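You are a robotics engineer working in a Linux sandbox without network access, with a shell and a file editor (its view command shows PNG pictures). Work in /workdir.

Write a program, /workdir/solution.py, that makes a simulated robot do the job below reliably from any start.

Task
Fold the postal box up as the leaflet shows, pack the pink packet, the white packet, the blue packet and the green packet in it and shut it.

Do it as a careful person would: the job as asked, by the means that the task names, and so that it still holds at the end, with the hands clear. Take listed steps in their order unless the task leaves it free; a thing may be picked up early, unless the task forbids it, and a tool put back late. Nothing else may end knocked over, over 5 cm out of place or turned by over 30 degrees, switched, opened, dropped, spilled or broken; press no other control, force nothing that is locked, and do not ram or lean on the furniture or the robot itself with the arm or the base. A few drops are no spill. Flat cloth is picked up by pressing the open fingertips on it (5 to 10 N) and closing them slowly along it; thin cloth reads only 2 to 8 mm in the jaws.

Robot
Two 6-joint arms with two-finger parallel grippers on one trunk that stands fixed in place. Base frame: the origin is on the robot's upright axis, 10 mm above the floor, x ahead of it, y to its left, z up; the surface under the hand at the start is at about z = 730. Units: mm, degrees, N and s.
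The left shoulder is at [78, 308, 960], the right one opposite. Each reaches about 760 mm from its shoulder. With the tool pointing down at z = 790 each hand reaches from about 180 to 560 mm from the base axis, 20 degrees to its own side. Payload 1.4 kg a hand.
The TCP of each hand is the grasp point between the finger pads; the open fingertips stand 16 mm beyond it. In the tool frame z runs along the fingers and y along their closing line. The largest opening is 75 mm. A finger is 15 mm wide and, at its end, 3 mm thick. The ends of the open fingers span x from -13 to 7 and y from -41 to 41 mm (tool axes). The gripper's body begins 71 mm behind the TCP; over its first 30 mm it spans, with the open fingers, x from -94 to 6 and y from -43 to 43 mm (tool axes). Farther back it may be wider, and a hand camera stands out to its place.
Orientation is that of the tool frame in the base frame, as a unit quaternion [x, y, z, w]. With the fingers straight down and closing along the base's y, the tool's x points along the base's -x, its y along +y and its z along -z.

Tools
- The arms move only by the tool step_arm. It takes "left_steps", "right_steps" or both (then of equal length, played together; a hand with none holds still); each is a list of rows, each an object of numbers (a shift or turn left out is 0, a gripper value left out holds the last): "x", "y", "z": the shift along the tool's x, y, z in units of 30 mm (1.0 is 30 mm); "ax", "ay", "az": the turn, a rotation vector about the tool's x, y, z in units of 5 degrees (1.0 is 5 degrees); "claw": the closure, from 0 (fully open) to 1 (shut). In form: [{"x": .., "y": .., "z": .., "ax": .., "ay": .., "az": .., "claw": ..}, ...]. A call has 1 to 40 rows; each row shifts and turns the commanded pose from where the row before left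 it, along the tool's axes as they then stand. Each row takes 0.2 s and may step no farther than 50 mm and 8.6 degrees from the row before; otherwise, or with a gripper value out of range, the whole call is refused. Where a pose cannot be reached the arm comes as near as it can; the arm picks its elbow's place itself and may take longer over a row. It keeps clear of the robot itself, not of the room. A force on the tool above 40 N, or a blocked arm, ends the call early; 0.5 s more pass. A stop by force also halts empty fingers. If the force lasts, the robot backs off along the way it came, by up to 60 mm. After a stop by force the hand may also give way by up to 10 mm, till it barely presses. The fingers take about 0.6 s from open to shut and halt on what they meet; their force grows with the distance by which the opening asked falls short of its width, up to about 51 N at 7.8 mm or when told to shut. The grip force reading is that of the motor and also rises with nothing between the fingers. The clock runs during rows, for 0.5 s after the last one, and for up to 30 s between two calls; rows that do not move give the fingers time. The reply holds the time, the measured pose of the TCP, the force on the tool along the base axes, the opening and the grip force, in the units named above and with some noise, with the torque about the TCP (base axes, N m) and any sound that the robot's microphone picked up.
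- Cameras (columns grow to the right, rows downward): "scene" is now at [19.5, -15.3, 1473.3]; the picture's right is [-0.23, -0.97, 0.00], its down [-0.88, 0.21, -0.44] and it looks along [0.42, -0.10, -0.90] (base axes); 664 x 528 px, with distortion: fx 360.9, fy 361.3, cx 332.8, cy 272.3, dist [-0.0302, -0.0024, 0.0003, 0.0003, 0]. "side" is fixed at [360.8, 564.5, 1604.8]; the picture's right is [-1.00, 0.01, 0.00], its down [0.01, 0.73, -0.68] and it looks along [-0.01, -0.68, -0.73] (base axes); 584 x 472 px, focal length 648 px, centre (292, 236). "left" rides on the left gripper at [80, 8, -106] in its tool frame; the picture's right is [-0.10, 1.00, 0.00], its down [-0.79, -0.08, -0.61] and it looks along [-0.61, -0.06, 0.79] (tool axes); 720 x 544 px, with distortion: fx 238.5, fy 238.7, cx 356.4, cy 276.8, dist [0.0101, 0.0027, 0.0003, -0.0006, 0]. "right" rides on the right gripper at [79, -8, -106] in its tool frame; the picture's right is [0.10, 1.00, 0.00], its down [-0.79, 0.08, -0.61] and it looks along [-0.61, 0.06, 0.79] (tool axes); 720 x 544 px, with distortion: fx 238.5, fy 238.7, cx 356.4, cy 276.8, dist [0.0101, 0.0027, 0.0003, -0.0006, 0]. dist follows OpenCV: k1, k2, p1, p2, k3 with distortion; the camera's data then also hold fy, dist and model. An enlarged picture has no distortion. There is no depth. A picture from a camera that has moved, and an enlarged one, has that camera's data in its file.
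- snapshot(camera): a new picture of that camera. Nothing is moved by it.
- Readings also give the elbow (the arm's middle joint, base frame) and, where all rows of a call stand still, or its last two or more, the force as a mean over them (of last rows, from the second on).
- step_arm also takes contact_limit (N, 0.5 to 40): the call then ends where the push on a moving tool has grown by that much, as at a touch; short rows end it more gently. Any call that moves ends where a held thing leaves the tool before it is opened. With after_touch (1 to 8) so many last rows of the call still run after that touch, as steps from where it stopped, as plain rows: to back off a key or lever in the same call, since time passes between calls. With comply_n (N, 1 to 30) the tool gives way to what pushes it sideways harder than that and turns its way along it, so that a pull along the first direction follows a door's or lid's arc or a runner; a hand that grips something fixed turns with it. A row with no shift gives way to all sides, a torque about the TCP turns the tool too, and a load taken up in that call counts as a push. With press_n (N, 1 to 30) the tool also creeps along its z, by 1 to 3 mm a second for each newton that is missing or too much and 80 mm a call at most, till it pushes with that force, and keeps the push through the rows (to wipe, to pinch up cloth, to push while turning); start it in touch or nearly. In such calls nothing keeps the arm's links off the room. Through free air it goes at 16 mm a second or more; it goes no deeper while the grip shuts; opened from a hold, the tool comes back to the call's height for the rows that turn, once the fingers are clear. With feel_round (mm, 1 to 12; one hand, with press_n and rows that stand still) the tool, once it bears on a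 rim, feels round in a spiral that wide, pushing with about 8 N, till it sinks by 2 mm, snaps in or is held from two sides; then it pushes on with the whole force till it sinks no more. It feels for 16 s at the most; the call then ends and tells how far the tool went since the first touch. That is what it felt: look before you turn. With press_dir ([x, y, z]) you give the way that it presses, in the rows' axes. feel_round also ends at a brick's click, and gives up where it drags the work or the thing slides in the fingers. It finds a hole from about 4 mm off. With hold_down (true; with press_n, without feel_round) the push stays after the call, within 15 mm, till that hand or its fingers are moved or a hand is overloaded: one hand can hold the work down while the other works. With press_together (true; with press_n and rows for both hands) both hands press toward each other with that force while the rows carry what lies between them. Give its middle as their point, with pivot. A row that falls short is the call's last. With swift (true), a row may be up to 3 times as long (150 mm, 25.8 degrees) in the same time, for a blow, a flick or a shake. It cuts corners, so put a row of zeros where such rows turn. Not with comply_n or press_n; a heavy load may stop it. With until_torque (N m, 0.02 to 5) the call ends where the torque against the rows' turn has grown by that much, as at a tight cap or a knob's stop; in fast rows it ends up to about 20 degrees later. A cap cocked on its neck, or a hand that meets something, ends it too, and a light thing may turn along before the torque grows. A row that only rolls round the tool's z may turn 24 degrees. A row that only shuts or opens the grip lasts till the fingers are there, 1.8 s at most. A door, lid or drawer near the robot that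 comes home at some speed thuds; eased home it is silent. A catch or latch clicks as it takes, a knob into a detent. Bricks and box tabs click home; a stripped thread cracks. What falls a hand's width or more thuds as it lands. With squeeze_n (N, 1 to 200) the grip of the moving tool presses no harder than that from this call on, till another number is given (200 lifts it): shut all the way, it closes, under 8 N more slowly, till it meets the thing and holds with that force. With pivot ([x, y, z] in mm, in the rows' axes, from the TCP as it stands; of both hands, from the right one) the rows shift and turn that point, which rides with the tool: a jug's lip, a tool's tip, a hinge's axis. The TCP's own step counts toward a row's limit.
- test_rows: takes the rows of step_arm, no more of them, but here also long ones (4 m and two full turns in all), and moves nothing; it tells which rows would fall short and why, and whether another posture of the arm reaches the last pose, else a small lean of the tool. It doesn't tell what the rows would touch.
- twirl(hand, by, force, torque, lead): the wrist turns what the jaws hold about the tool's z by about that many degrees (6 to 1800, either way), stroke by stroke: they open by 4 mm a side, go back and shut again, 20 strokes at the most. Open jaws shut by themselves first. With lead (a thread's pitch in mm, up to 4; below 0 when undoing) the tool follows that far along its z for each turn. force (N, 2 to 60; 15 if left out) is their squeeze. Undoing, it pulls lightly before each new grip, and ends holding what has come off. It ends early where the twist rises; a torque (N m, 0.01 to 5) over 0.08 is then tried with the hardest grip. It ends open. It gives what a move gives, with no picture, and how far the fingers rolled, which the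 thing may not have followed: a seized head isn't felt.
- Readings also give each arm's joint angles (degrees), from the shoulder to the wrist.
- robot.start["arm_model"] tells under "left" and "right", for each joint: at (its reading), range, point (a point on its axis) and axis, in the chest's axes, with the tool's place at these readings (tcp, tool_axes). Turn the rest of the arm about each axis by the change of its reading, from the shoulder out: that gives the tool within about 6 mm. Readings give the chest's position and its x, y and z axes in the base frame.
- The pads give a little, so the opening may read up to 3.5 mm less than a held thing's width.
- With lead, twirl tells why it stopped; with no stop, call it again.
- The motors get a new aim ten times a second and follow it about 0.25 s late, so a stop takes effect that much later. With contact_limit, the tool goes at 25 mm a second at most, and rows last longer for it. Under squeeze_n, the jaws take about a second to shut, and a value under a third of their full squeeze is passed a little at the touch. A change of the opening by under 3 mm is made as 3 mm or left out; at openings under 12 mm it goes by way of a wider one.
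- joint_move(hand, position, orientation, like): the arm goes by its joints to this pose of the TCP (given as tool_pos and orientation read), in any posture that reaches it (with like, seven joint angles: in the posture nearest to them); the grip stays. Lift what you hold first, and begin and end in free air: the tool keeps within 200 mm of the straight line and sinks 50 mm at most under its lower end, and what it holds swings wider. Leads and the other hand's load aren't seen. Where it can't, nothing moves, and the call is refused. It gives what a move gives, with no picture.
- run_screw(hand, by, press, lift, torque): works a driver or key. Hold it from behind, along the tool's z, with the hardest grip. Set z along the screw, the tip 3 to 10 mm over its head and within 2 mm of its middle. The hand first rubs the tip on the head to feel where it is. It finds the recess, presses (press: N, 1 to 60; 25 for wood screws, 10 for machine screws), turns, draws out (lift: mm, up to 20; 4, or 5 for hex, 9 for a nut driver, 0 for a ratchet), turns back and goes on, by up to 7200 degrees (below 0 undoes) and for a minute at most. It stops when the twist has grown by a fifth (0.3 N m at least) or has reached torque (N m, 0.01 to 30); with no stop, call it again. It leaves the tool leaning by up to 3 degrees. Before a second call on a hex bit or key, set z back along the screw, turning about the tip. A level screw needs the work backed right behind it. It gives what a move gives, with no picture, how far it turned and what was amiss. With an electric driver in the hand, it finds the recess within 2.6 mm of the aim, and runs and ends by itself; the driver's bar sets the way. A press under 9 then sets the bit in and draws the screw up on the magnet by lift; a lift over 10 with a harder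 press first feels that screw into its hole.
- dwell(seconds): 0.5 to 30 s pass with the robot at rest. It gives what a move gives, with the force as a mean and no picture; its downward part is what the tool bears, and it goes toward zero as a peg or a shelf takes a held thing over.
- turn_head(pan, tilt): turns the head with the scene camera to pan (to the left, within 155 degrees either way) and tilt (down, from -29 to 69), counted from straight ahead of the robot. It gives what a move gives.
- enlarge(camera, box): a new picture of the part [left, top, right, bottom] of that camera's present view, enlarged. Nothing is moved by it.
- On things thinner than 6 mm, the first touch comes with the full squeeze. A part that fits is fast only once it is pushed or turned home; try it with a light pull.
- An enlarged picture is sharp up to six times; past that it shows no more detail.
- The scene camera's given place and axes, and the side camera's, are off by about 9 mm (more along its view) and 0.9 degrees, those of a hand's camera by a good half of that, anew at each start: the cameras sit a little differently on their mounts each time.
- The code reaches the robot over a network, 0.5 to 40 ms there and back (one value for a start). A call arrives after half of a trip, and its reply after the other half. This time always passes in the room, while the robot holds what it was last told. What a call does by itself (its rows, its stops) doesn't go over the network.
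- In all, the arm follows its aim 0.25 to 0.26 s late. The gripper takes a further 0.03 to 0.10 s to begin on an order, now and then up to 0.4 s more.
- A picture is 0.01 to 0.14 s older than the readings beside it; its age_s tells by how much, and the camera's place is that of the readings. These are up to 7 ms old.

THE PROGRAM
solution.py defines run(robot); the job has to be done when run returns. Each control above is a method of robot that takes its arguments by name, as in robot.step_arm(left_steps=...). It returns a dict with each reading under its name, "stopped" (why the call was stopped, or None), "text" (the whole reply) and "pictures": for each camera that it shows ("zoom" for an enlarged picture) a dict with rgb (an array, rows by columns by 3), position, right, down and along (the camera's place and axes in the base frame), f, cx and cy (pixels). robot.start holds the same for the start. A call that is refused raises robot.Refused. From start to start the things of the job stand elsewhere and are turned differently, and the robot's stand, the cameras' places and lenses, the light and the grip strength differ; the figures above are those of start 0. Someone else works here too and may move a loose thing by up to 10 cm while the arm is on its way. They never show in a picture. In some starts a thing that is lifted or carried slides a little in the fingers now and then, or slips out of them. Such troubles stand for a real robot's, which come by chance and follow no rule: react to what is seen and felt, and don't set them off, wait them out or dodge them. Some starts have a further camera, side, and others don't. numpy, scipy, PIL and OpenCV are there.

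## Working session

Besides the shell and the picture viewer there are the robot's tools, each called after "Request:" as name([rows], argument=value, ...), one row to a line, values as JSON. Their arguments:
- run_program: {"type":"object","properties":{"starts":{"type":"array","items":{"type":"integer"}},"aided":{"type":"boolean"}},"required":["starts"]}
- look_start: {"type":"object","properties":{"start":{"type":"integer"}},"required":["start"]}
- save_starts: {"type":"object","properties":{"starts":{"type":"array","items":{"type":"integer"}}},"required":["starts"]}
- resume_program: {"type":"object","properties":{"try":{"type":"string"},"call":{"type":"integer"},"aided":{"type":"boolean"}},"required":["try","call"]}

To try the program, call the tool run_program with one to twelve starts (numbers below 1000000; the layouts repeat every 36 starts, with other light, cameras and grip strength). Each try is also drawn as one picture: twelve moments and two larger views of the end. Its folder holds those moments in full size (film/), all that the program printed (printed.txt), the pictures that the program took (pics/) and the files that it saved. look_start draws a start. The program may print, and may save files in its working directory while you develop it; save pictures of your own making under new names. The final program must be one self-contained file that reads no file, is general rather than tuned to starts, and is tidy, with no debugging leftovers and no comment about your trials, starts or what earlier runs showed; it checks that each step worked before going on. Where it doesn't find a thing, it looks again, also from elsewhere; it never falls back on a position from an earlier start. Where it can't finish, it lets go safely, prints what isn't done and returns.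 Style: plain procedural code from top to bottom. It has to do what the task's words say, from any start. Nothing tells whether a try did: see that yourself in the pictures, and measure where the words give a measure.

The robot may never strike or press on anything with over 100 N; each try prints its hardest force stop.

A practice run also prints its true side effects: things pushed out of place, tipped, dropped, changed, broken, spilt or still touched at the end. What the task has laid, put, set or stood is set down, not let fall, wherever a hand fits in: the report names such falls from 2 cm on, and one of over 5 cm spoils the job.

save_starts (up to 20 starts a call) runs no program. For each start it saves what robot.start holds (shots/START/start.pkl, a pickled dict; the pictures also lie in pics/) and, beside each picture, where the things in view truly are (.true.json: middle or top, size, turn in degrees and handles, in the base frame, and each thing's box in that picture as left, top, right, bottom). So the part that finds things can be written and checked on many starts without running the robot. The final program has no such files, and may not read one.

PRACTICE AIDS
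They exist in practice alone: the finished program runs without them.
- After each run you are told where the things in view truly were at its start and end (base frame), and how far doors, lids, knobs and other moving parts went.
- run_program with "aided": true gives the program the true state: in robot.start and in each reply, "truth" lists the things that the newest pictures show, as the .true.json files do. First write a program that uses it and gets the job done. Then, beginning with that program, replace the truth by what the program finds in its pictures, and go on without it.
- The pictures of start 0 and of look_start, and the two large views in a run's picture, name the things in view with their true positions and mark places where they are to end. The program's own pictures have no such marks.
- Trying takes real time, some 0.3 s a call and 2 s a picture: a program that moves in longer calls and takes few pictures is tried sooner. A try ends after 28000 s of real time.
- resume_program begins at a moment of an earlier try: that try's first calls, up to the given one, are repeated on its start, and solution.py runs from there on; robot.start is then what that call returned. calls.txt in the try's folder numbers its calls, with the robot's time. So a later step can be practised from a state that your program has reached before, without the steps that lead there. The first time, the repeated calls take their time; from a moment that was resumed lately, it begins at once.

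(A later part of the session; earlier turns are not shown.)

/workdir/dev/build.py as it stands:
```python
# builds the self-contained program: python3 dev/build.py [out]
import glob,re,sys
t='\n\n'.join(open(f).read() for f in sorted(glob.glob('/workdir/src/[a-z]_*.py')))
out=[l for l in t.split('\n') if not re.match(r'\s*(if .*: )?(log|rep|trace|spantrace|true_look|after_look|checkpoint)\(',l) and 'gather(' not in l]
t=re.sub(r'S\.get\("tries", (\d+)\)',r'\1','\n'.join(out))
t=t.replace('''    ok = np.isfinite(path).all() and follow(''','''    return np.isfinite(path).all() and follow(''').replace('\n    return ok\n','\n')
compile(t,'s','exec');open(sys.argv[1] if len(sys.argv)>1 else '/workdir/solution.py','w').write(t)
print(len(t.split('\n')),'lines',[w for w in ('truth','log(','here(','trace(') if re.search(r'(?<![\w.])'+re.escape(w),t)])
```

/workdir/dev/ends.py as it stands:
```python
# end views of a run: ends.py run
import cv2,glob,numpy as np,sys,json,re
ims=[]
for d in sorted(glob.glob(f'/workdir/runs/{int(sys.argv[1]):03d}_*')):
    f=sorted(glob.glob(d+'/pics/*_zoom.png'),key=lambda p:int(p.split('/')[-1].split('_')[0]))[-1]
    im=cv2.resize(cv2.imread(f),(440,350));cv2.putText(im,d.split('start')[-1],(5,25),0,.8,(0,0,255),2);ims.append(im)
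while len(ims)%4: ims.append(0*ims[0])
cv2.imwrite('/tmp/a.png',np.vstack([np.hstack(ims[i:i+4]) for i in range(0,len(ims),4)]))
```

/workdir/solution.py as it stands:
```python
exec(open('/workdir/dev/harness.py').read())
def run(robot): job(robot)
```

Request:
run_program(starts=[396,397,398,399,400,401,402,403,404,405,406,407], aided=true)

```text
start 396: the program ran to its end; ended at 2393 s after 1109 calls; force stops 0; side effects: none; picture: runs/143_start396/film.png
truly, at the start (base frame, mm): postal box middle [308.0, -200.0, 748.0], turned 100.0 degrees; packet middle [415.0, 135.0, 760.0], turned -58.0 degrees; postal box inside top [307.0, -200.0, 750.0], turned 100.0 degrees; packet middle [353.0, 39.0, 756.0], turned -20.0 degrees; packet middle [475.0, 62.0, 757.0], turned -103.0 degrees; packet middle [562.0, -112.0, 761.0], turned 51.0 degrees; postal box left side middle [330.0, -329.0, 748.0], turned to 0.0 degrees (shut 90.0, open 0.0); postal box front wall middle [423.0, -181.0, 748.0], turned to -0.0 degrees (shut 90.0, open 0.0); postal box right front ear middle [402.0, -52.0, 748.0], turned to -0.0 degrees (shut 90.0, open 0.0); postal box back wall middle [194.0, -220.0, 748.0], turned to -0.0 degrees (shut 90.0, open 0.0); postal box right side middle [286.0, -71.0, 748.0], turned to 0.0 degrees (shut 90.0, open 0.0); postal box wall top middle [450.0, -176.0, 748.0], turned to -0.0 degrees (shut 90.0, open 0.0); postal box left front ear middle [446.0, -309.0, 748.0], turned to -0.0 degrees (shut 90.0, open 0.0); postal box left back ear middle [217.0, -348.0, 748.0], turned to 0.0 degrees (shut 90.0, open 0.0); postal box inner wall middle [476.0, -172.0, 748.0], turned to -0.0 degrees (shut 90.0, open 0.0); postal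 box right back ear middle [173.0, -91.0, 748.0], turned to 0.0 degrees (shut 90.0, open 0.0)
truly, at the end (base frame, mm): postal box middle [490.0, 22.0, 748.0], turned 156.0 degrees; packet middle [432.0, -6.0, 763.0], turned 157.0 degrees; postal box inside top [489.0, 20.0, 750.0], turned 156.0 degrees; packet middle [506.0, -42.0, 759.0], turned -24.0 degrees; packet middle [456.0, 62.0, 760.0], turned -23.0 degrees; packet middle [547.0, 18.0, 764.0], turned -23.0 degrees; postal box leaflet middle [444.0, -523.0, 879.0], turned -142.0 degrees
truly, parts that move: postal box left side turns from 90 (shut) to 0 (open) degrees: 0 at the start, 0 to 138.2 on the way, 89.5 at the end; postal box front wall turns from 90 (shut) to 0 (open) degrees: -0 at the start, -0.1 to 93.4 on the way, 89.5 at the end; postal box right front ear turns from 90 (shut) to 0 (open) degrees: -0 at the start, -8.3 to 146.5 on the way, 89.6 at the end; postal box back wall turns from 90 (shut) to 0 (open) degrees: -0 at the start, -0.6 to 90.5 on the way, 87.8 at the end; postal box right side turns from 90 (shut) to 0 (open) degrees: 0 at the start, 0 to 138.5 on the way, 89.6 at the end; postal box wall top turns from 90 (shut) to 0 (open) degrees: -0 at the start, -0 to 105.5 on the way, 81.1 at the end; postal box left front ear turns from 90 (shut) to 0 (open) degrees: -0 at the start, -7.7 to 144 on the way, 89.6 at the end; postal box left back ear turns from 90 (shut) to 0 (open) degrees: 0 at the start, -7.7 to 162.6 on the way, 90.2 at the end

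start 397: the program ran to its end; ended at 2393 s after 1121 calls; force stops 2, the hardest at 40 N; side effects: none; picture: runs/143_start397/film.png
truly, at the start (base frame, mm): postal box middle [476.0, -260.0, 738.0], turned 141.0 degrees; packet middle [399.0, 42.0, 749.0], turned 30.0 degrees; postal box inside top [474.0, -262.0, 739.0], turned 141.0 degrees; packet middle [424.0, 184.0, 746.0], turned 123.0 degrees; packet middle [516.0, 144.0, 747.0], turned 81.0 degrees; packet middle [565.0, 23.0, 750.0], turned 109.0 degrees; postal box right side middle [374.0, -178.0, 738.0], turned to 0.0 degrees (shut 90.0, open 0.0); postal box right back ear middle [302.0, -268.0, 738.0], turned to 0.0 degrees (shut 90.0, open 0.0); link lead middle [470.0, 279.0, 740.0]; postal box right front ear middle [448.0, -87.0, 738.0], turned to -0.0 degrees (shut 90.0, open 0.0); postal box right lid wing middle [237.0, -363.0, 738.0], turned to 0.0 degrees (shut 90.0, open 0.0); postal box back wall middle [403.0, -350.0, 738.0], turned to -0.0 degrees (shut 90.0, open 0.0); link plug middle [571.0, 242.0, 743.0], turned -96.0 degrees; postal box front wall middle [548.0, -171.0, 738.0], turned to -0.0 degrees (shut 90.0, open 0.0); postal box lid middle [333.0, -436.0, 738.0], turned to -0.0 degrees (shut 90.0, open 0.0); link plug middle [576.0, 294.0, 743.0], turned -96.0 degrees
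truly, at the end (base frame, mm): postal box middle [426.0, -64.0, 738.0], turned -175.0 degrees; packet middle [382.0, -47.0, 753.0], turned 4.0 degrees; postal box inside top [426.0, -66.0, 739.0], turned -175.0 degrees; packet middle [387.0, -112.0, 749.0], turned -175.0 degrees; packet middle [463.0, -32.0, 750.0], turned 5.0 degrees; packet middle [479.0, -103.0, 754.0], turned -175.0 degrees; link lead middle [482.0, 393.0, 740.0]; link lead middle [470.0, 279.0, 740.0]
truly, parts that move: postal box right side turns from 90 (shut) to 0 (open) degrees: 0 at the start, 0 to 138.7 on the way, 89.8 at the end; postal box right back ear turns from 90 (shut) to 0 (open) degrees: 0 at the start, -8.8 to 157.7 on the way, 89.4 at the end; postal box right front ear turns from 90 (shut) to 0 (open) degrees: -0 at the start, -8.8 to 146.3 on the way, 89.6 at the end; postal box right lid wing turns from 90 (shut) to 0 (open) degrees: 0 at the start, 0 to 172 on the way, 93.3 at the end; postal box back wall turns from 90 (shut) to 0 (open) degrees: -0 at the start, -0.8 to 90.5 on the way, 87.5 at the end; postal box front wall turns from 90 (shut) to 0 (open) degrees: -0 at the start, -0.1 to 93.8 on the way, 89.5 at the end; postal box lid turns from 90 (shut) to 0 (open) degrees: -0 at the start, -1.6 to 94.7 on the way, 94.7 at the end; postal box wall top turns from 90 (shut) to 0 (open) degrees: -0 at the start, -0 to 105.5 on the way, 79.6 at the end

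start 398: the program ran to its end; ended at 2221 s after 1054 calls; force stops 0; side effects: none; picture: runs/143_start398/film.png
truly, at the start (base frame, mm): postal box middle [347.0, -154.0, 748.0], turned 125.0 degrees; packet middle [621.0, -57.0, 759.0], turned 31.0 degrees; postal box inside top [346.0, -155.0, 749.0], turned 125.0 degrees; packet middle [583.0, 131.0, 756.0], turned 118.0 degrees; packet middle [474.0, 100.0, 757.0], turned 55.0 degrees; packet middle [536.0, 34.0, 760.0], turned -24.0 degrees; postal box back wall middle [253.0, -221.0, 748.0], turned to -0.0 degrees (shut 90.0, open 0.0); postal box left side middle [423.0, -261.0, 748.0], turned to 0.0 degrees (shut 90.0, open 0.0); postal box left back ear middle [329.0, -327.0, 748.0], turned to 0.0 degrees (shut 90.0, open 0.0); postal box front wall middle [442.0, -87.0, 748.0], turned to -0.0 degrees (shut 90.0, open 0.0); postal box right side middle [272.0, -47.0, 748.0], turned to 0.0 degrees (shut 90.0, open 0.0); postal box wall top middle [464.0, -71.0, 748.0], turned to -0.0 degrees (shut 90.0, open 0.0); postal box left front ear middle [519.0, -193.0, 748.0], turned to -0.0 degrees (shut 90.0, open 0.0); postal box right back ear middle [178.0, -114.0, 748.0], turned to 0.0 degrees (shut 90.0, open 0.0); postal box inner wall middle [486.0, -56.0, 748.0], turned to 0.0 degrees (shut 90.0, open 0.0); postal box lid middle [163.0, -284.0, 748.0], turned to 0.0 degrees (shut 90.0, open 0.0)
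truly, at the end (base frame, mm): postal box middle [462.0, -6.0, 748.0], turned 159.0 degrees; packet middle [432.0, 27.0, 762.0], turned -27.0 degrees; postal box inside top [462.0, -7.0, 749.0], turned 159.0 degrees; packet middle [510.0, 1.0, 759.0], turned 159.0 degrees; packet middle [486.0, -71.0, 760.0], turned -22.0 degrees; packet middle [408.0, -31.0, 763.0], turned -21.0 degrees
truly, parts that move: postal box back wall turns from 90 (shut) to 0 (open) degrees: -0 at the start, -1 to 90.5 on the way, 88.5 at the end; postal box left side turns from 90 (shut) to 0 (open) degrees: 0 at the start, 0 to 140.9 on the way, 89.2 at the end; postal box left back ear turns from 90 (shut) to 0 (open) degrees: 0 at the start, -13.3 to 160.8 on the way, 91 at the end; postal box front wall turns from 90 (shut) to 0 (open) degrees: -0 at the start, -1.6 to 90.8 on the way, 89.5 at the end; postal box right side turns from 90 (shut) to 0 (open) degrees: 0 at the start, 0 to 139.2 on the way, 89.5 at the end; postal box wall top turns from 90 (shut) to 0 (open) degrees: -0 at the start, -3.4 to 96.4 on the way, 79.5 at the end; postal box left front ear turns from 90 (shut) to 0 (open) degrees: -0 at the start, -13.3 to 144.2 on the way, 89.6 at the end; postal box right back ear turns from 90 (shut) to 0 (open) degrees: 0 at the start, -9.7 to 156.8 on the way, 89.5 at the end

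start 399: the program ran to its end; ended at 2433 s after 1156 calls; force stops 2, the hardest at 40 N; side effects: none; picture: runs/143_start399/film.png
truly, at the start (base frame, mm): postal box middle [407.0, -233.0, 745.0], turned 129.0 degrees; packet middle [664.0, -62.0, 757.0], turned 45.0 degrees; postal box inside top [406.0, -235.0, 747.0], turned 129.0 degrees; packet middle [428.0, 60.0, 753.0], turned -97.0 degrees; packet middle [631.0, 66.0, 754.0], turned 52.0 degrees; packet middle [574.0, -23.0, 758.0], turned -71.0 degrees; postal box right side middle [325.0, -131.0, 745.0], turned to 0.0 degrees (shut 90.0, open 0.0); postal box back wall middle [316.0, -306.0, 745.0], turned to -0.0 degrees (shut 90.0, open 0.0); postal box front wall middle [497.0, -161.0, 745.0], turned to -0.0 degrees (shut 90.0, open 0.0); postal box right back ear middle [235.0, -203.0, 745.0], turned to 0.0 degrees (shut 90.0, open 0.0); postal box right front ear middle [417.0, -58.0, 745.0], turned to -0.0 degrees (shut 90.0, open 0.0); postal box wall top middle [519.0, -144.0, 745.0], turned to -0.0 degrees (shut 90.0, open 0.0); postal box left side middle [488.0, -336.0, 745.0], turned to 0.0 degrees (shut 90.0, open 0.0); postal box inner wall middle [540.0, -128.0, 745.0], turned to 0.0 degrees (shut 90.0, open 0.0); postal box left back ear middle [398.0, -407.0, 745.0], turned to 0.0 degrees (shut 90.0, open 0.0); postal box left front ear middle [580.0, -262.0, 745.0], turned to -0.0 degrees (shut 90.0, open 0.0)
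truly, at the end (base frame, mm): postal box middle [455.0, 30.0, 745.0], turned 166.0 degrees; packet middle [419.0, 60.0, 760.0], turned -18.0 degrees; postal box inside top [455.0, 28.0, 747.0], turned 166.0 degrees; packet middle [483.0, -26.0, 756.0], turned -15.0 degrees; packet middle [401.0, -4.0, 757.0], turned -14.0 degrees; packet middle [506.0, 40.0, 761.0], turned -14.0 degrees; postal box leaflet middle [509.0, -491.0, 876.0], turned -142.0 degrees
truly, parts that move: postal box right side turns from 90 (shut) to 0 (open) degrees: 0 at the start, 0 to 137.9 on the way, 89.4 at the end; postal box back wall turns from 90 (shut) to 0 (open) degrees: -0 at the start, -1.8 to 90.5 on the way, 87.6 at the end; postal box front wall turns from 90 (shut) to 0 (open) degrees: -0 at the start, -0.1 to 94.7 on the way, 89.5 at the end; postal box right back ear turns from 90 (shut) to 0 (open) degrees: 0 at the start, -7 to 153 on the way, 89.7 at the end; postal box right front ear turns from 90 (shut) to 0 (open) degrees: -0 at the start, -7 to 146.7 on the way, 89.6 at the end; postal box wall top turns from 90 (shut) to 0 (open) degrees: -0 at the start, -0 to 98 on the way, 80.2 at the end; postal box left side turns from 90 (shut) to 0 (open) degrees: 0 at the start, 0 to 138.8 on the way, 89.6 at the end; postal box inner wall turns from 90 (shut) to 0 (open) degrees: 0 at the start, 0 to 109.8 on the way, 98.8 at the end

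start 400: the program ran to its end; ended at 3037 s after 1438 calls; force stops 0; side effects: none; picture: runs/143_start400/film.png
truly, at the start (base frame, mm): postal box middle [329.0, -224.0, 734.0], turned 128.0 degrees; packet middle [633.0, 78.0, 745.0], turned -13.0 degrees; postal box inside top [327.0, -225.0, 735.0], turned 128.0 degrees; packet middle [530.0, -27.0, 742.0], turned -97.0 degrees; packet middle [600.0, -155.0, 743.0], turned 167.0 degrees; packet middle [720.0, -71.0, 746.0], turned 6.0 degrees; postal box front wall middle [420.0, -153.0, 734.0], turned to -0.0 degrees (shut 90.0, open 0.0); postal box right front ear middle [342.0, -49.0, 734.0], turned to -0.0 degrees (shut 90.0, open 0.0); postal box wall top middle [442.0, -137.0, 734.0], turned to -0.0 degrees (shut 90.0, open 0.0); postal box right side middle [249.0, -121.0, 734.0], turned to 0.0 degrees (shut 90.0, open 0.0); postal box back wall middle [237.0, -295.0, 734.0], turned to -0.0 degrees (shut 90.0, open 0.0); postal box left side middle [409.0, -327.0, 734.0], turned to 0.0 degrees (shut 90.0, open 0.0); postal box inner wall middle [463.0, -120.0, 734.0], turned to 0.0 degrees (shut 90.0, open 0.0); postal box left front ear middle [501.0, -255.0, 734.0], turned to -0.0 degrees (shut 90.0, open 0.0); postal box right back ear middle [158.0, -191.0, 734.0], turned to 0.0 degrees (shut 90.0, open 0.0); postal box left back ear middle [317.0, -398.0, 734.0], turned to 0.0 degrees (shut 90.0, open 0.0)
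truly, at the end (base frame, mm): postal box middle [429.0, -160.0, 734.0], turned 150.0 degrees; packet middle [406.0, -116.0, 748.0], turned -31.0 degrees; postal box inside top [428.0, -162.0, 735.0], turned 150.0 degrees; packet middle [475.0, -164.0, 745.0], turned 149.0 degrees; packet middle [439.0, -225.0, 746.0], turned 150.0 degrees; packet middle [379.0, -193.0, 749.0], turned -30.0 degrees; postal box back wall middle [382.0, -240.0, 758.0], turned to 87.5 degrees (shut 90.0, open 0.0); postal box left back ear middle [453.0, -277.0, 758.0], turned to 89.7 degrees (shut 90.0, open 0.0); postal box right back ear middle [316.0, -197.0, 758.0], turned to 89.5 degrees (shut 90.0, open 0.0); postal box leaflet middle [604.0, -489.0, 865.0], turned -148.0 degrees
truly, parts that move: postal box front wall turns from 90 (shut) to 0 (open) degrees: -0 at the start, -0.2 to 93.8 on the way, 89.5 at the end; postal box right front ear turns from 90 (shut) to 0 (open) degrees: -0 at the start, -3.8 to 146 on the way, 89.6 at the end; postal box wall top turns from 90 (shut) to 0 (open) degrees: -0 at the start, -0 to 105.8 on the way, 80.2 at the end; postal box right side turns from 90 (shut) to 0 (open) degrees: 0 at the start, 0 to 136.3 on the way, 90.7 at the end; postal box back wall turns from 90 (shut) to 0 (open) degrees: -0 at the start, -0.3 to 90.5 on the way, 87.5 at the end; postal box left side turns from 90 (shut) to 0 (open) degrees: 0 at the start, 0 to 135.8 on the way, 89.6 at the end; postal box inner wall turns from 90 (shut) to 0 (open) degrees: 0 at the start, -0.2 to 109.6 on the way, 98.8 at the end; postal box left front ear turns from 90 (shut) to 0 (open) degrees: -0 at the start, -2.7 to 149.3 on the way, 89.6 at the end

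start 401: the program ran to its end; ended at 2441 s after 1162 calls; force stops 2, the hardest at 40 N; side effects: none; picture: runs/143_start401/film.png
truly, at the start (base frame, mm): postal box middle [381.0, -161.0, 750.0], turned 140.0 degrees; packet middle [570.0, 20.0, 761.0], turned -130.0 degrees; postal box inside top [380.0, -163.0, 751.0], turned 140.0 degrees; packet middle [583.0, 258.0, 758.0], turned -56.0 degrees; packet middle [585.0, 146.0, 759.0], turned -4.0 degrees; packet middle [702.0, -26.0, 762.0], turned -122.0 degrees; postal box right side middle [281.0, -77.0, 750.0], turned to 0.0 degrees (shut 90.0, open 0.0); postal box right back ear middle [207.0, -165.0, 750.0], turned to 0.0 degrees (shut 90.0, open 0.0); postal box back wall middle [307.0, -250.0, 750.0], turned to -0.0 degrees (shut 90.0, open 0.0); postal box right front ear middle [357.0, 13.0, 750.0], turned to -0.0 degrees (shut 90.0, open 0.0); postal box front wall middle [456.0, -73.0, 750.0], turned to -0.0 degrees (shut 90.0, open 0.0); postal box wall top middle [473.0, -52.0, 750.0], turned to -0.0 degrees (shut 90.0, open 0.0); postal box inner wall middle [491.0, -31.0, 750.0], turned to 0.0 degrees (shut 90.0, open 0.0); postal box left side middle [481.0, -246.0, 750.0], turned to 0.0 degrees (shut 90.0, open 0.0); postal box right lid wing middle [141.0, -259.0, 750.0], turned to 0.0 degrees (shut 90.0, open 0.0); postal box lid middle [235.0, -334.0, 750.0], turned to 0.0 degrees (shut 90.0, open 0.0)
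truly, at the end (base frame, mm): postal box middle [424.0, 0.0, 750.0], turned 167.0 degrees; packet middle [393.0, 29.0, 765.0], turned 167.0 degrees; postal box inside top [423.0, -1.0, 751.0], turned 167.0 degrees; packet middle [471.0, 14.0, 761.0], turned -13.0 degrees; packet middle [456.0, -53.0, 762.0], turned -12.0 degrees; packet middle [381.0, -46.0, 766.0], turned 161.0 degrees; postal box leaflet middle [542.0, -435.0, 881.0], turned -132.0 degrees
truly, parts that move: postal box right side turns from 90 (shut) to 0 (open) degrees: 0 at the start, 0 to 137.9 on the way, 89.6 at the end; postal box right back ear turns from 90 (shut) to 0 (open) degrees: 0 at the start, -7 to 155.8 on the way, 89.4 at the end; postal box back wall turns from 90 (shut) to 0 (open) degrees: -0 at the start, -4 to 90.5 on the way, 87.5 at the end; postal box right front ear turns from 90 (shut) to 0 (open) degrees: -0 at the start, -7 to 146.7 on the way, 89.6 at the end; postal box front wall turns from 90 (shut) to 0 (open) degrees: -0 at the start, -0.9 to 91.2 on the way, 89.5 at the end; postal box wall top turns from 90 (shut) to 0 (open) degrees: -0 at the start, -0.1 to 98.1 on the way, 80.3 at the end; postal box inner wall turns from 90 (shut) to 0 (open) degrees: 0 at the start, 0 to 107 on the way, 98.7 at the end; postal box left side turns from 90 (shut) to 0 (open) degrees: 0 at the start, 0 to 136.4 on the way, 89.6 at the end

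start 402: the program ran to its end; ended at 2494 s after 1148 calls; force stops 0; side effects: none; picture: runs/143_start402/film.png
truly, at the start (base frame, mm): postal box middle [334.0, -33.0, 744.0], turned 138.0 degrees; packet middle [469.0, 264.0, 756.0], turned -15.0 degrees; postal box inside top [332.0, -34.0, 746.0], turned 138.0 degrees; packet middle [389.0, 200.0, 752.0], turned -23.0 degrees; packet middle [624.0, 167.0, 753.0], turned -82.0 degrees; packet middle [547.0, 107.0, 757.0], turned -123.0 degrees; postal box right front ear middle [316.0, 142.0, 744.0], turned to -0.0 degrees (shut 90.0, open 0.0); postal box back wall middle [256.0, -118.0, 744.0], turned to -0.0 degrees (shut 90.0, open 0.0); postal box right back ear middle [160.0, -30.0, 744.0], turned to 0.0 degrees (shut 90.0, open 0.0); postal box right side middle [237.0, 55.0, 744.0], turned to 0.0 degrees (shut 90.0, open 0.0); postal box inner wall middle [448.0, 93.0, 744.0], turned to 0.0 degrees (shut 90.0, open 0.0); postal box wall top middle [430.0, 73.0, 744.0], turned to -0.0 degrees (shut 90.0, open 0.0); postal box lid middle [181.0, -200.0, 744.0], turned to 0.0 degrees (shut 90.0, open 0.0); postal box front wall middle [412.0, 53.0, 744.0], turned to -0.0 degrees (shut 90.0, open 0.0); postal box left back ear middle [352.0, -206.0, 744.0], turned to 0.0 degrees (shut 90.0, open 0.0); postal box right lid wing middle [90.0, -121.0, 744.0], turned to 0.0 degrees (shut 90.0, open 0.0)
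truly, at the end (base frame, mm): postal box middle [522.0, 57.0, 744.0], turned 148.0 degrees; packet middle [494.0, 98.0, 759.0], turned -32.0 degrees; postal box inside top [522.0, 56.0, 746.0], turned 148.0 degrees; packet middle [457.0, 40.0, 755.0], turned -32.0 degrees; packet middle [569.0, 50.0, 756.0], turned -32.0 degrees; packet middle [539.0, -11.0, 760.0], turned 148.0 degrees; plywood divider middle [45.0, -681.0, 801.0], turned -129.0 degrees; plywood divider middle [21.0, -710.0, 801.0], turned -129.0 degrees; plywood divider middle [-3.0, -740.0, 801.0], turned -129.0 degrees
truly, parts that move: postal box right front ear turns from 90 (shut) to 0 (open) degrees: -0 at the start, -8 to 146.9 on the way, 89.6 at the end; postal box back wall turns from 90 (shut) to 0 (open) degrees: -0 at the start, -0.8 to 90.5 on the way, 87.5 at the end; postal box right back ear turns from 90 (shut) to 0 (open) degrees: 0 at the start, -7.9 to 156.1 on the way, 89.4 at the end; postal box right side turns from 90 (shut) to 0 (open) degrees: 0 at the start, 0 to 138.3 on the way, 89.9 at the end; postal box inner wall turns from 90 (shut) to 0 (open) degrees: 0 at the start, 0 to 106.8 on the way, 96.9 at the end; postal box wall top turns from 90 (shut) to 0 (open) degrees: -0 at the start, -0.9 to 101.8 on the way, 82.2 at the end; postal box lid turns from 90 (shut) to 0 (open) degrees: 0 at the start, -1.5 to 94.7 on the way, 94.7 at the end; postal box front wall turns from 90 (shut) to 0 (open) degrees: -0 at the start, -0.2 to 90.7 on the way, 89.5 at the end

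start 403: the program ran to its end; ended at 2488 s after 1139 calls; force stops 0; side effects: none; picture: runs/143_start403/film.png
truly, at the start (base frame, mm): postal box middle [323.0, -207.0, 742.0], turned 140.0 degrees; packet middle [535.0, 127.0, 753.0], turned -148.0 degrees; postal box inside top [322.0, -209.0, 743.0], turned 140.0 degrees; packet middle [624.0, -134.0, 750.0], turned -82.0 degrees; packet middle [468.0, 40.0, 751.0], turned 106.0 degrees; packet middle [547.0, -32.0, 754.0], turned 170.0 degrees; postal box back wall middle [249.0, -296.0, 742.0], turned to -0.0 degrees (shut 90.0, open 0.0); postal box left side middle [423.0, -292.0, 742.0], turned to 0.0 degrees (shut 90.0, open 0.0); postal box front wall middle [398.0, -119.0, 742.0], turned to -0.0 degrees (shut 90.0, open 0.0); postal box right side middle [224.0, -123.0, 742.0], turned to 0.0 degrees (shut 90.0, open 0.0); postal box wall top middle [416.0, -98.0, 742.0], turned to -0.0 degrees (shut 90.0, open 0.0); postal box left back ear middle [348.0, -380.0, 742.0], turned to 0.0 degrees (shut 90.0, open 0.0); postal box left front ear middle [499.0, -202.0, 742.0], turned to -0.0 degrees (shut 90.0, open 0.0); postal box inner wall middle [433.0, -78.0, 742.0], turned to 0.0 degrees (shut 90.0, open 0.0); postal box right back ear middle [149.0, -211.0, 742.0], turned to 0.0 degrees (shut 90.0, open 0.0); postal box right front ear middle [300.0, -33.0, 742.0], turned to -0.0 degrees (shut 90.0, open 0.0)
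truly, at the end (base frame, mm): postal box middle [390.0, -134.0, 742.0], turned 163.0 degrees; packet middle [357.0, -99.0, 757.0], turned 163.0 degrees; postal box inside top [389.0, -135.0, 743.0], turned 163.0 degrees; packet middle [436.0, -124.0, 753.0], turned -18.0 degrees; packet middle [335.0, -169.0, 754.0], turned -16.0 degrees; packet middle [420.0, -197.0, 758.0], turned 161.0 degrees; postal box leaflet middle [568.0, -489.0, 873.0], turned -135.0 degrees; postal box back wall middle [362.0, -222.0, 766.0], turned to 88.9 degrees (shut 90.0, open 0.0); postal box right back ear middle [287.0, -194.0, 766.0], turned to 89.5 degrees (shut 90.0, open 0.0); postal box left back ear middle [440.0, -241.0, 766.0], turned to 91.6 degrees (shut 90.0, open 0.0)
truly, parts that move: postal box back wall turns from 90 (shut) to 0 (open) degrees: -0 at the start, -1.5 to 90.5 on the way, 88.9 at the end; postal box left side turns from 90 (shut) to 0 (open) degrees: 0 at the start, 0 to 138.4 on the way, 89.5 at the end; postal box front wall turns from 90 (shut) to 0 (open) degrees: -0 at the start, -1 to 93.7 on the way, 89.5 at the end; postal box right side turns from 90 (shut) to 0 (open) degrees: 0 at the start, 0 to 137 on the way, 89.5 at the end; postal box wall top turns from 90 (shut) to 0 (open) degrees: -0 at the start, -0 to 97.5 on the way, 79.8 at the end; postal box left back ear turns from 90 (shut) to 0 (open) degrees: 0 at the start, -8 to 155.2 on the way, 91.6 at the end; postal box left front ear turns from 90 (shut) to 0 (open) degrees: -0 at the start, -8.1 to 143.9 on the way, 89.6 at the end; postal box inner wall turns from 90 (shut) to 0 (open) degrees: 0 at the start, -0.2 to 101.8 on the way, 99.2 at the end

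start 404: the program ran to its end; ended at 2424 s after 1148 calls; force stops 0; side effects: none; picture: runs/143_start404/film.png
truly, at the start (base frame, mm): postal box middle [350.0, -239.0, 745.0], turned 123.0 degrees; packet middle [562.0, 90.0, 757.0], turned -38.0 degrees; postal box inside top [349.0, -240.0, 747.0], turned 123.0 degrees; packet middle [549.0, -143.0, 753.0], turned -55.0 degrees; packet middle [385.0, 14.0, 754.0], turned -159.0 degrees; packet middle [615.0, -47.0, 758.0], turned -60.0 degrees; postal box back wall middle [253.0, -302.0, 745.0], turned to -0.0 degrees (shut 90.0, open 0.0); postal box right side middle [278.0, -129.0, 745.0], turned to 0.0 degrees (shut 90.0, open 0.0); postal box right back ear middle [182.0, -193.0, 745.0], turned to 0.0 degrees (shut 90.0, open 0.0); postal box left side middle [422.0, -348.0, 745.0], turned to 0.0 degrees (shut 90.0, open 0.0); postal box left back ear middle [325.0, -411.0, 745.0], turned to 0.0 degrees (shut 90.0, open 0.0); postal box front wall middle [447.0, -175.0, 745.0], turned to -0.0 degrees (shut 90.0, open 0.0); postal box lid middle [161.0, -363.0, 745.0], turned to 0.0 degrees (shut 90.0, open 0.0); postal box wall top middle [470.0, -160.0, 745.0], turned to -0.0 degrees (shut 90.0, open 0.0); postal box right front ear middle [377.0, -65.0, 745.0], turned to -0.0 degrees (shut 90.0, open 0.0); postal box right lid wing middle [92.0, -263.0, 745.0], turned to 0.0 degrees (shut 90.0, open 0.0)
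truly, at the end (base frame, mm): postal box middle [486.0, -10.0, 745.0], turned 144.0 degrees; packet middle [493.0, -76.0, 760.0], turned -38.0 degrees; postal box inside top [485.0, -12.0, 747.0], turned 144.0 degrees; packet middle [420.0, -22.0, 756.0], turned -36.0 degrees; packet middle [464.0, 38.0, 757.0], turned 144.0 degrees; packet middle [537.0, -18.0, 761.0], turned -37.0 degrees; postal box leaflet middle [534.0, -478.0, 877.0], turned -146.0 degrees
truly, parts that move: postal box back wall turns from 90 (shut) to 0 (open) degrees: -0 at the start, -1 to 90.5 on the way, 87.5 at the end; postal box right side turns from 90 (shut) to 0 (open) degrees: 0 at the start, 0 to 137.8 on the way, 89.6 at the end; postal box right back ear turns from 90 (shut) to 0 (open) degrees: 0 at the start, -6.7 to 154.8 on the way, 89.9 at the end; postal box left side turns from 90 (shut) to 0 (open) degrees: 0 at the start, 0 to 134.1 on the way, 89.2 at the end; postal box left back ear turns from 90 (shut) to 0 (open) degrees: 0 at the start, -0.1 to 156.6 on the way, 89.9 at the end; postal box front wall turns from 90 (shut) to 0 (open) degrees: -0 at the start, -0.1 to 93.7 on the way, 89.5 at the end; postal box lid turns from 90 (shut) to 0 (open) degrees: 0 at the start, -1.5 to 94.7 on the way, 94.7 at the end; postal box wall top turns from 90 (shut) to 0 (open) degrees: -0 at the start, -0.1 to 108 on the way, 80.9 at the end

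start 405: the program ran to its end; ended at 2712 s after 1287 calls; force stops 0; side effects: none; picture: runs/143_start405/film.png
truly, at the start (base frame, mm): postal box middle [406.0, -64.0, 732.0], turned 131.0 degrees; packet middle [562.0, 372.0, 744.0], turned 66.0 degrees; postal box inside top [405.0, -65.0, 734.0], turned 131.0 degrees; packet middle [530.0, 161.0, 741.0], turned -115.0 degrees; packet middle [645.0, 309.0, 742.0], turned -176.0 degrees; packet middle [632.0, 150.0, 745.0], turned -120.0 degrees; postal box right front ear middle [409.0, 111.0, 732.0], turned to -0.0 degrees (shut 90.0, open 0.0); postal box right back ear middle [234.0, -42.0, 732.0], turned to 0.0 degrees (shut 90.0, open 0.0); postal box back wall middle [319.0, -141.0, 732.0], turned to -0.0 degrees (shut 90.0, open 0.0); postal box right lid wing middle [154.0, -124.0, 732.0], turned to 0.0 degrees (shut 90.0, open 0.0); postal box right side middle [320.0, 34.0, 732.0], turned to 0.0 degrees (shut 90.0, open 0.0); postal box lid middle [236.0, -213.0, 732.0], turned to 0.0 degrees (shut 90.0, open 0.0); postal box left back ear middle [405.0, -238.0, 732.0], turned to 0.0 degrees (shut 90.0, open 0.0); postal box left lid wing middle [313.0, -306.0, 732.0], turned to 0.0 degrees (shut 90.0, open 0.0); postal box lid flap middle [156.0, -283.0, 732.0], turned to 0.0 degrees (shut 90.0, open 0.0); postal box inner wall middle [534.0, 48.0, 732.0], turned to 0.0 degrees (shut 90.0, open 0.0)
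truly, at the end (base frame, mm): postal box middle [421.0, -51.0, 732.0], turned 162.0 degrees; packet middle [386.0, -14.0, 747.0], turned -18.0 degrees; postal box inside top [421.0, -53.0, 734.0], turned 162.0 degrees; packet middle [365.0, -82.0, 744.0], turned -18.0 degrees; packet middle [472.0, -41.0, 745.0], turned 162.0 degrees; packet middle [447.0, -105.0, 748.0], turned 163.0 degrees; plywood divider middle [145.0, -718.0, 789.0], turned -123.0 degrees; plywood divider middle [124.0, -750.0, 789.0], turned -123.0 degrees; plywood divider middle [103.0, -782.0, 789.0], turned -123.0 degrees
truly, parts that move: postal box right front ear turns from 90 (shut) to 0 (open) degrees: -0 at the start, -4.6 to 145.6 on the way, 89.6 at the end; postal box right back ear turns from 90 (shut) to 0 (open) degrees: 0 at the start, -4.6 to 156.6 on the way, 89.4 at the end; postal box back wall turns from 90 (shut) to 0 (open) degrees: -0 at the start, -2.5 to 90.5 on the way, 87.8 at the end; postal box right lid wing turns from 90 (shut) to 0 (open) degrees: 0 at the start, 0 to 172 on the way, 91.7 at the end; postal box right side turns from 90 (shut) to 0 (open) degrees: 0 at the start, 0 to 136.7 on the way, 90 at the end; postal box lid turns from 90 (shut) to 0 (open) degrees: 0 at the start, -1.5 to 94.6 on the way, 94.6 at the end; postal box left back ear turns from 90 (shut) to 0 (open) degrees: 0 at the start, -4.1 to 158.8 on the way, 89.7 at the end; postal box left lid wing turns from 90 (shut) to 0 (open) degrees: 0 at the start, 0 to 172 on the way, 87.8 at the end

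start 406: the program ran to its end; ended at 2309 s after 1075 calls; force stops 0; side effects: none; picture: runs/143_start406/film.png
truly, at the start (base frame, mm): postal box middle [354.0, -9.0, 734.0], turned 145.0 degrees; packet middle [422.0, 232.0, 745.0], turned -37.0 degrees; postal box inside top [353.0, -10.0, 735.0], turned 145.0 degrees; packet middle [603.0, 156.0, 742.0], turned -66.0 degrees; packet middle [684.0, 311.0, 743.0], turned 16.0 degrees; packet middle [526.0, 267.0, 746.0], turned 94.0 degrees; postal box back wall middle [287.0, -104.0, 734.0], turned to -0.0 degrees (shut 90.0, open 0.0); postal box right side middle [247.0, 66.0, 734.0], turned to 0.0 degrees (shut 90.0, open 0.0); postal box right back ear middle [181.0, -28.0, 734.0], turned to 0.0 degrees (shut 90.0, open 0.0); postal box right front ear middle [315.0, 162.0, 734.0], turned to -0.0 degrees (shut 90.0, open 0.0); postal box front wall middle [421.0, 85.0, 734.0], turned to -0.0 degrees (shut 90.0, open 0.0); postal box lid middle [223.0, -194.0, 734.0], turned to 0.0 degrees (shut 90.0, open 0.0); postal box right lid wing middle [123.0, -127.0, 734.0], turned to 0.0 degrees (shut 90.0, open 0.0); postal box left side middle [461.0, -84.0, 734.0], turned to 0.0 degrees (shut 90.0, open 0.0); postal box left back ear middle [394.0, -178.0, 734.0], turned to 0.0 degrees (shut 90.0, open 0.0); postal box wall top middle [437.0, 108.0, 734.0], turned to -0.0 degrees (shut 90.0, open 0.0)
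truly, at the end (base frame, mm): postal box middle [439.0, 27.0, 734.0], turned 166.0 degrees; packet middle [402.0, 59.0, 748.0], turned -14.0 degrees; postal box inside top [439.0, 26.0, 735.0], turned 166.0 degrees; packet middle [486.0, 40.0, 745.0], turned -13.0 degrees; packet middle [386.0, -9.0, 746.0], turned -13.0 degrees; packet middle [471.0, -29.0, 749.0], turned 167.0 degrees; plywood divider middle [159.0, -670.0, 791.0], turned -120.0 degrees; plywood divider middle [139.0, -703.0, 791.0], turned -120.0 degrees; plywood divider middle [120.0, -736.0, 791.0], turned -120.0 degrees; plywood divider middle [101.0, -769.0, 791.0], turned -120.0 degrees; divider holder middle [120.0, -736.0, 744.0], turned -120.0 degrees; plywood divider middle [82.0, -801.0, 791.0], turned -120.0 degrees
truly, parts that move: postal box back wall turns from 90 (shut) to 0 (open) degrees: -0 at the start, -1 to 90.5 on the way, 87.5 at the end; postal box right side turns from 90 (shut) to 0 (open) degrees: 0 at the start, 0 to 139.9 on the way, 89.9 at the end; postal box right back ear turns from 90 (shut) to 0 (open) degrees: 0 at the start, -11.3 to 157.2 on the way, 89.4 at the end; postal box right front ear turns from 90 (shut) to 0 (open) degrees: -0 at the start, -11.3 to 147.7 on the way, 89.6 at the end; postal box front wall turns from 90 (shut) to 0 (open) degrees: -0 at the start, -0.1 to 93.1 on the way, 89.5 at the end; postal box lid turns from 90 (shut) to 0 (open) degrees: 0 at the start, -1.6 to 94.7 on the way, 94.7 at the end; postal box right lid wing turns from 90 (shut) to 0 (open) degrees: 0 at the start, 0 to 172 on the way, 93.3 at the end; postal box left side turns from 90 (shut) to 0 (open) degrees: 0 at the start, 0 to 139.4 on the way, 89.6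 at the end

start 407: the program ran to its end; ended at 2518 s after 1186 calls; force stops 1, the hardest at 40 N; side effects: none; picture: runs/143_start407/film.png
truly, at the start (base frame, mm): postal box middle [329.0, -155.0, 747.0], turned 115.0 degrees; packet middle [539.0, 179.0, 759.0], turned 133.0 degrees; postal box inside top [327.0, -155.0, 749.0], turned 115.0 degrees; packet middle [406.0, 126.0, 756.0], turned -132.0 degrees; packet middle [569.0, 66.0, 757.0], turned -167.0 degrees; packet middle [672.0, -32.0, 760.0], turned 108.0 degrees; postal box left side middle [384.0, -273.0, 747.0], turned to 0.0 degrees (shut 90.0, open 0.0); postal box left front ear middle [491.0, -223.0, 747.0], turned to -0.0 degrees (shut 90.0, open 0.0); postal box front wall middle [433.0, -105.0, 747.0], turned to -0.0 degrees (shut 90.0, open 0.0); postal box right front ear middle [379.0, 14.0, 747.0], turned to -0.0 degrees (shut 90.0, open 0.0); postal box left back ear middle [280.0, -322.0, 747.0], turned to 0.0 degrees (shut 90.0, open 0.0); postal box wall top middle [458.0, -94.0, 747.0], turned to -0.0 degrees (shut 90.0, open 0.0); postal box back wall middle [224.0, -204.0, 747.0], turned to -0.0 degrees (shut 90.0, open 0.0); postal box right side middle [273.0, -36.0, 747.0], turned to 0.0 degrees (shut 90.0, open 0.0); postal box inner wall middle [482.0, -82.0, 747.0], turned to 0.0 degrees (shut 90.0, open 0.0); postal box leaflet middle [562.0, -405.0, 879.0], turned -139.0 degrees
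truly, at the end (base frame, mm): postal box middle [419.0, 3.0, 747.0], turned 168.0 degrees; packet middle [380.0, 37.0, 762.0], turned 168.0 degrees; postal box inside top [419.0, 2.0, 749.0], turned 168.0 degrees; packet middle [453.0, -48.0, 759.0], turned 167.0 degrees; packet middle [466.0, 18.0, 760.0], turned 168.0 degrees; packet middle [373.0, -33.0, 763.0], turned 168.0 degrees; postal box leaflet middle [562.0, -405.0, 879.0], turned -139.0 degrees; plywood divider middle [-65.0, -677.0, 804.0], turned -138.0 degrees
truly, parts that move: postal box left side turns from 90 (shut) to 0 (open) degrees: 0 at the start, 0 to 136.3 on the way, 89.4 at the end; postal box left front ear turns from 90 (shut) to 0 (open) degrees: -0 at the start, -3.7 to 146.8 on the way, 89.6 at the end; postal box front wall turns from 90 (shut) to 0 (open) degrees: -0 at the start, -0.1 to 93.8 on the way, 89.5 at the end; postal box right front ear turns from 90 (shut) to 0 (open) degrees: -0 at the start, -6.2 to 149.3 on the way, 89.6 at the end; postal box left back ear turns from 90 (shut) to 0 (open) degrees: 0 at the start, -3.7 to 156.8 on the way, 89.5 at the end; postal box wall top turns from 90 (shut) to 0 (open) degrees: -0 at the start, -0 to 97.3 on the way, 80 at the end; postal box back wall turns from 90 (shut) to 0 (open) degrees: -0 at the start, -0.4 to 90.5 on the way, 87.4 at the end; postal box right side turns from 90 (shut) to 0 (open) degrees: 0 at the start, 0 to 137.5 on the way, 90.2 at the end
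```

```bash
cd /workdir && ls && dev/an 143 2>&1 | tail -80; python3 dev/ends.py 143
```

```text
dev
pics
runs
shots
solution.py
src
start0
143 396 OK | 0:li6ni5as1gr1to1 1:to1le1pu1 2:le1 3:le1pu1 4:as1gr1to1le1 5:li1as2gr2to1pu1le1ro1se2 6:li9ni4as1gr1to1 7:le1pu1 8:gr4 9:sh1 flap54/86@1100 flap54/85@1109 RW110/94@1109
143 397 OK | 0:li9ni5 F40@208 F40@225 1:to1pu1 2:le1 3:as1gr1to1pu1 4:pu1 5:li1pu1as1gr1to1le1ro1se1 6:to2li10ni4 7:le1pu1 8:gr5as1to1 9:sh1 RW109/93@1112 RW110/93@1121
143 398 OK | 0:li6ni5to1 1:as2gr2to1pu1 2:le1 3:pu1 4:as1gr1to1le1 5:li2pu1le1ro1se1 6:li9ni5to1 7:le1pu1 8:gr4 9:sh1 flap56/88@1045 flap56/86@1054
143 399 OK | 0:li6ni6to1 F40@119 1:as1gr1to1le1 2:to1le1 3:le1 4:as2gr2to1pu1 5:as1gr1to1li1pu1le1ro1se4 F40@644 6:li11ni5to1 7:le1pu1 8:gr4 9:sh1 flap51/86@1147 flap51/85@1156
143 400 OK | 0:li8ni8as3gr2to1 1:to1pu1 2:pu1 3:pu1 4:pu1 5:to2li1pu1le1ro1se1 6:li22to3ni6 7:to2le1pu1 8:gr4 9:sh1 flap59/85@1429 flap59/85@1438
143 401 OK | 0:li8ni6 F40@114 F40@132 1:as1gr1to1le1 2:le1 3:pu1 4:as2gr1to1le1 5:li1pu1le1ro1se1 6:li10ni6to2 RW108/92@905 RW110/92@927 RW111/92@949 7:to1le1pu1 8:gr5 grip0.0@1064 9:sh1 flap62/86@1153 RW107/91@1153 flap62/85@1162 RW108/91@1162
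143 402 OK | 0:li6ni7to1 1:as2gr2to1le1 2:to1le1 3:pu1 4:to1le1 5:li4pu1le1to1ro1se1 6:li8ni5as1gr1to1 7:le1to1pu1 8:gr4 9:sh1 flap42/86@1139 flap42/85@1148 RW110/94@1148
143 403 OK | 0:li6ni5as1gr1to1 1:le1pu1 2:le1 3:le1pu1 4:as1gr1to1le1 5:as2gr2to2li1pu1le1ro1se1 6:li7ni7to2 7:to1le1pu1 8:gr4 9:sh1
143 404 OK | 0:li7ni5 1:as2gr2to1le1 2:as1gr1to1le1 3:pu1 4:pu1 5:to1li1pu1le1ro1se1 6:to2li12ni5as1gr1 7:le1pu1 8:gr4 9:sh1 flap49/87@1139 flap49/85@1148
143 405 OK | 0:li6ni7to1 1:to1le1 2:to1le1 3:le1pu1 4:as1gr1to1le1 5:li3pu1le1ro1se2 6:li17ni5to2 7:le1to1pu1 8:gr4 9:sh1 flap61/86@1278 flap61/85@1287
143 406 OK | 0:li6ni5to1 1:to1le1 2:pu1 3:pu1 4:as1gr1to1le1 5:li1to1pu1le1ro1se1 6:li8ni6to2 7:le1to1pu1 8:gr6as2to1 9:sh1 flap53/86@1066 flap53/85@1075 RW109/93@1075
143 407 OK | 0:li7ni7to4 F40@110 1:as2gr2to1le1 2:pu1 3:pu1 4:as1gr1to1le1 5:li1pu1le1ro1se2 6:li12ni4to1 7:le1pu1 8:gr5fe2to1 9:sh1 flap60/86@1177 flap60/85@1186 RW107/88@1186
```

View /tmp/a.png

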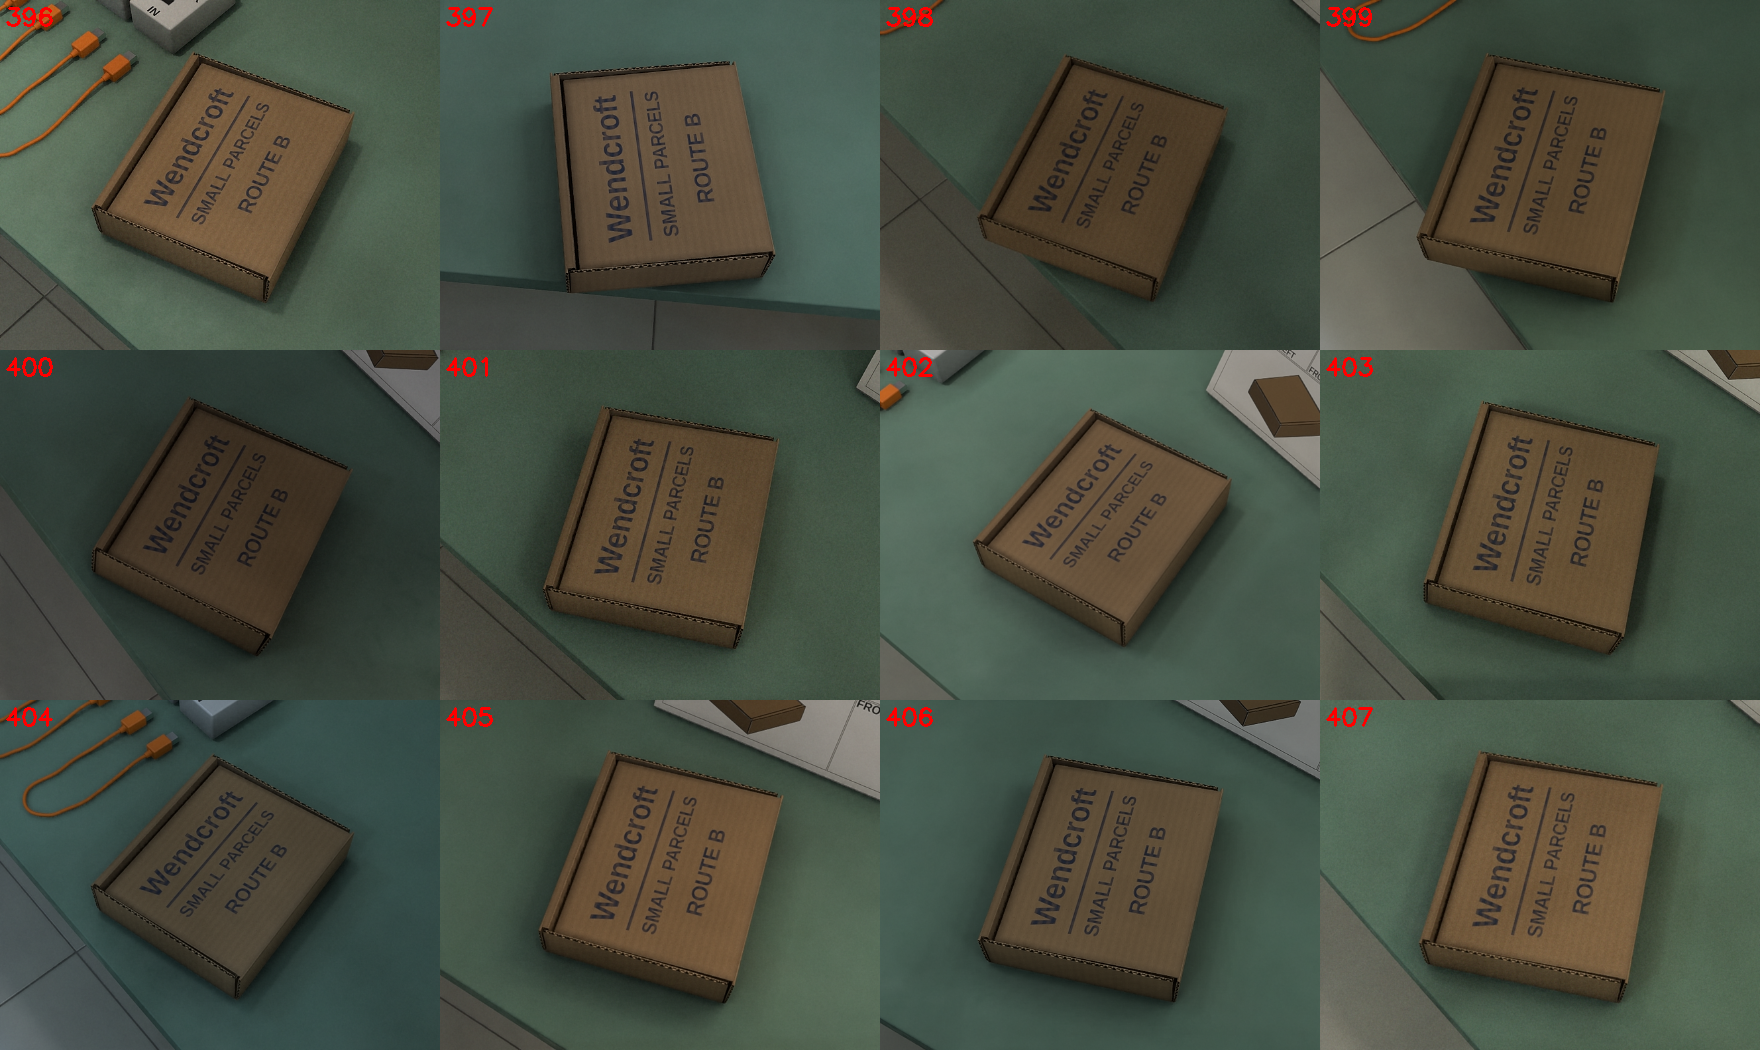

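```bash
cd /workdir && python3 dev/build.py && wc -l solution.py && python3 -c "import ast;ast.parse(open('solution.py').read())" && grep -n "truth\|open(" solution.py | head; diff -rq src dev/src_143; cp solution.py dev/final_144.py
```

```text
2340 lines []
2339 solution.py
```

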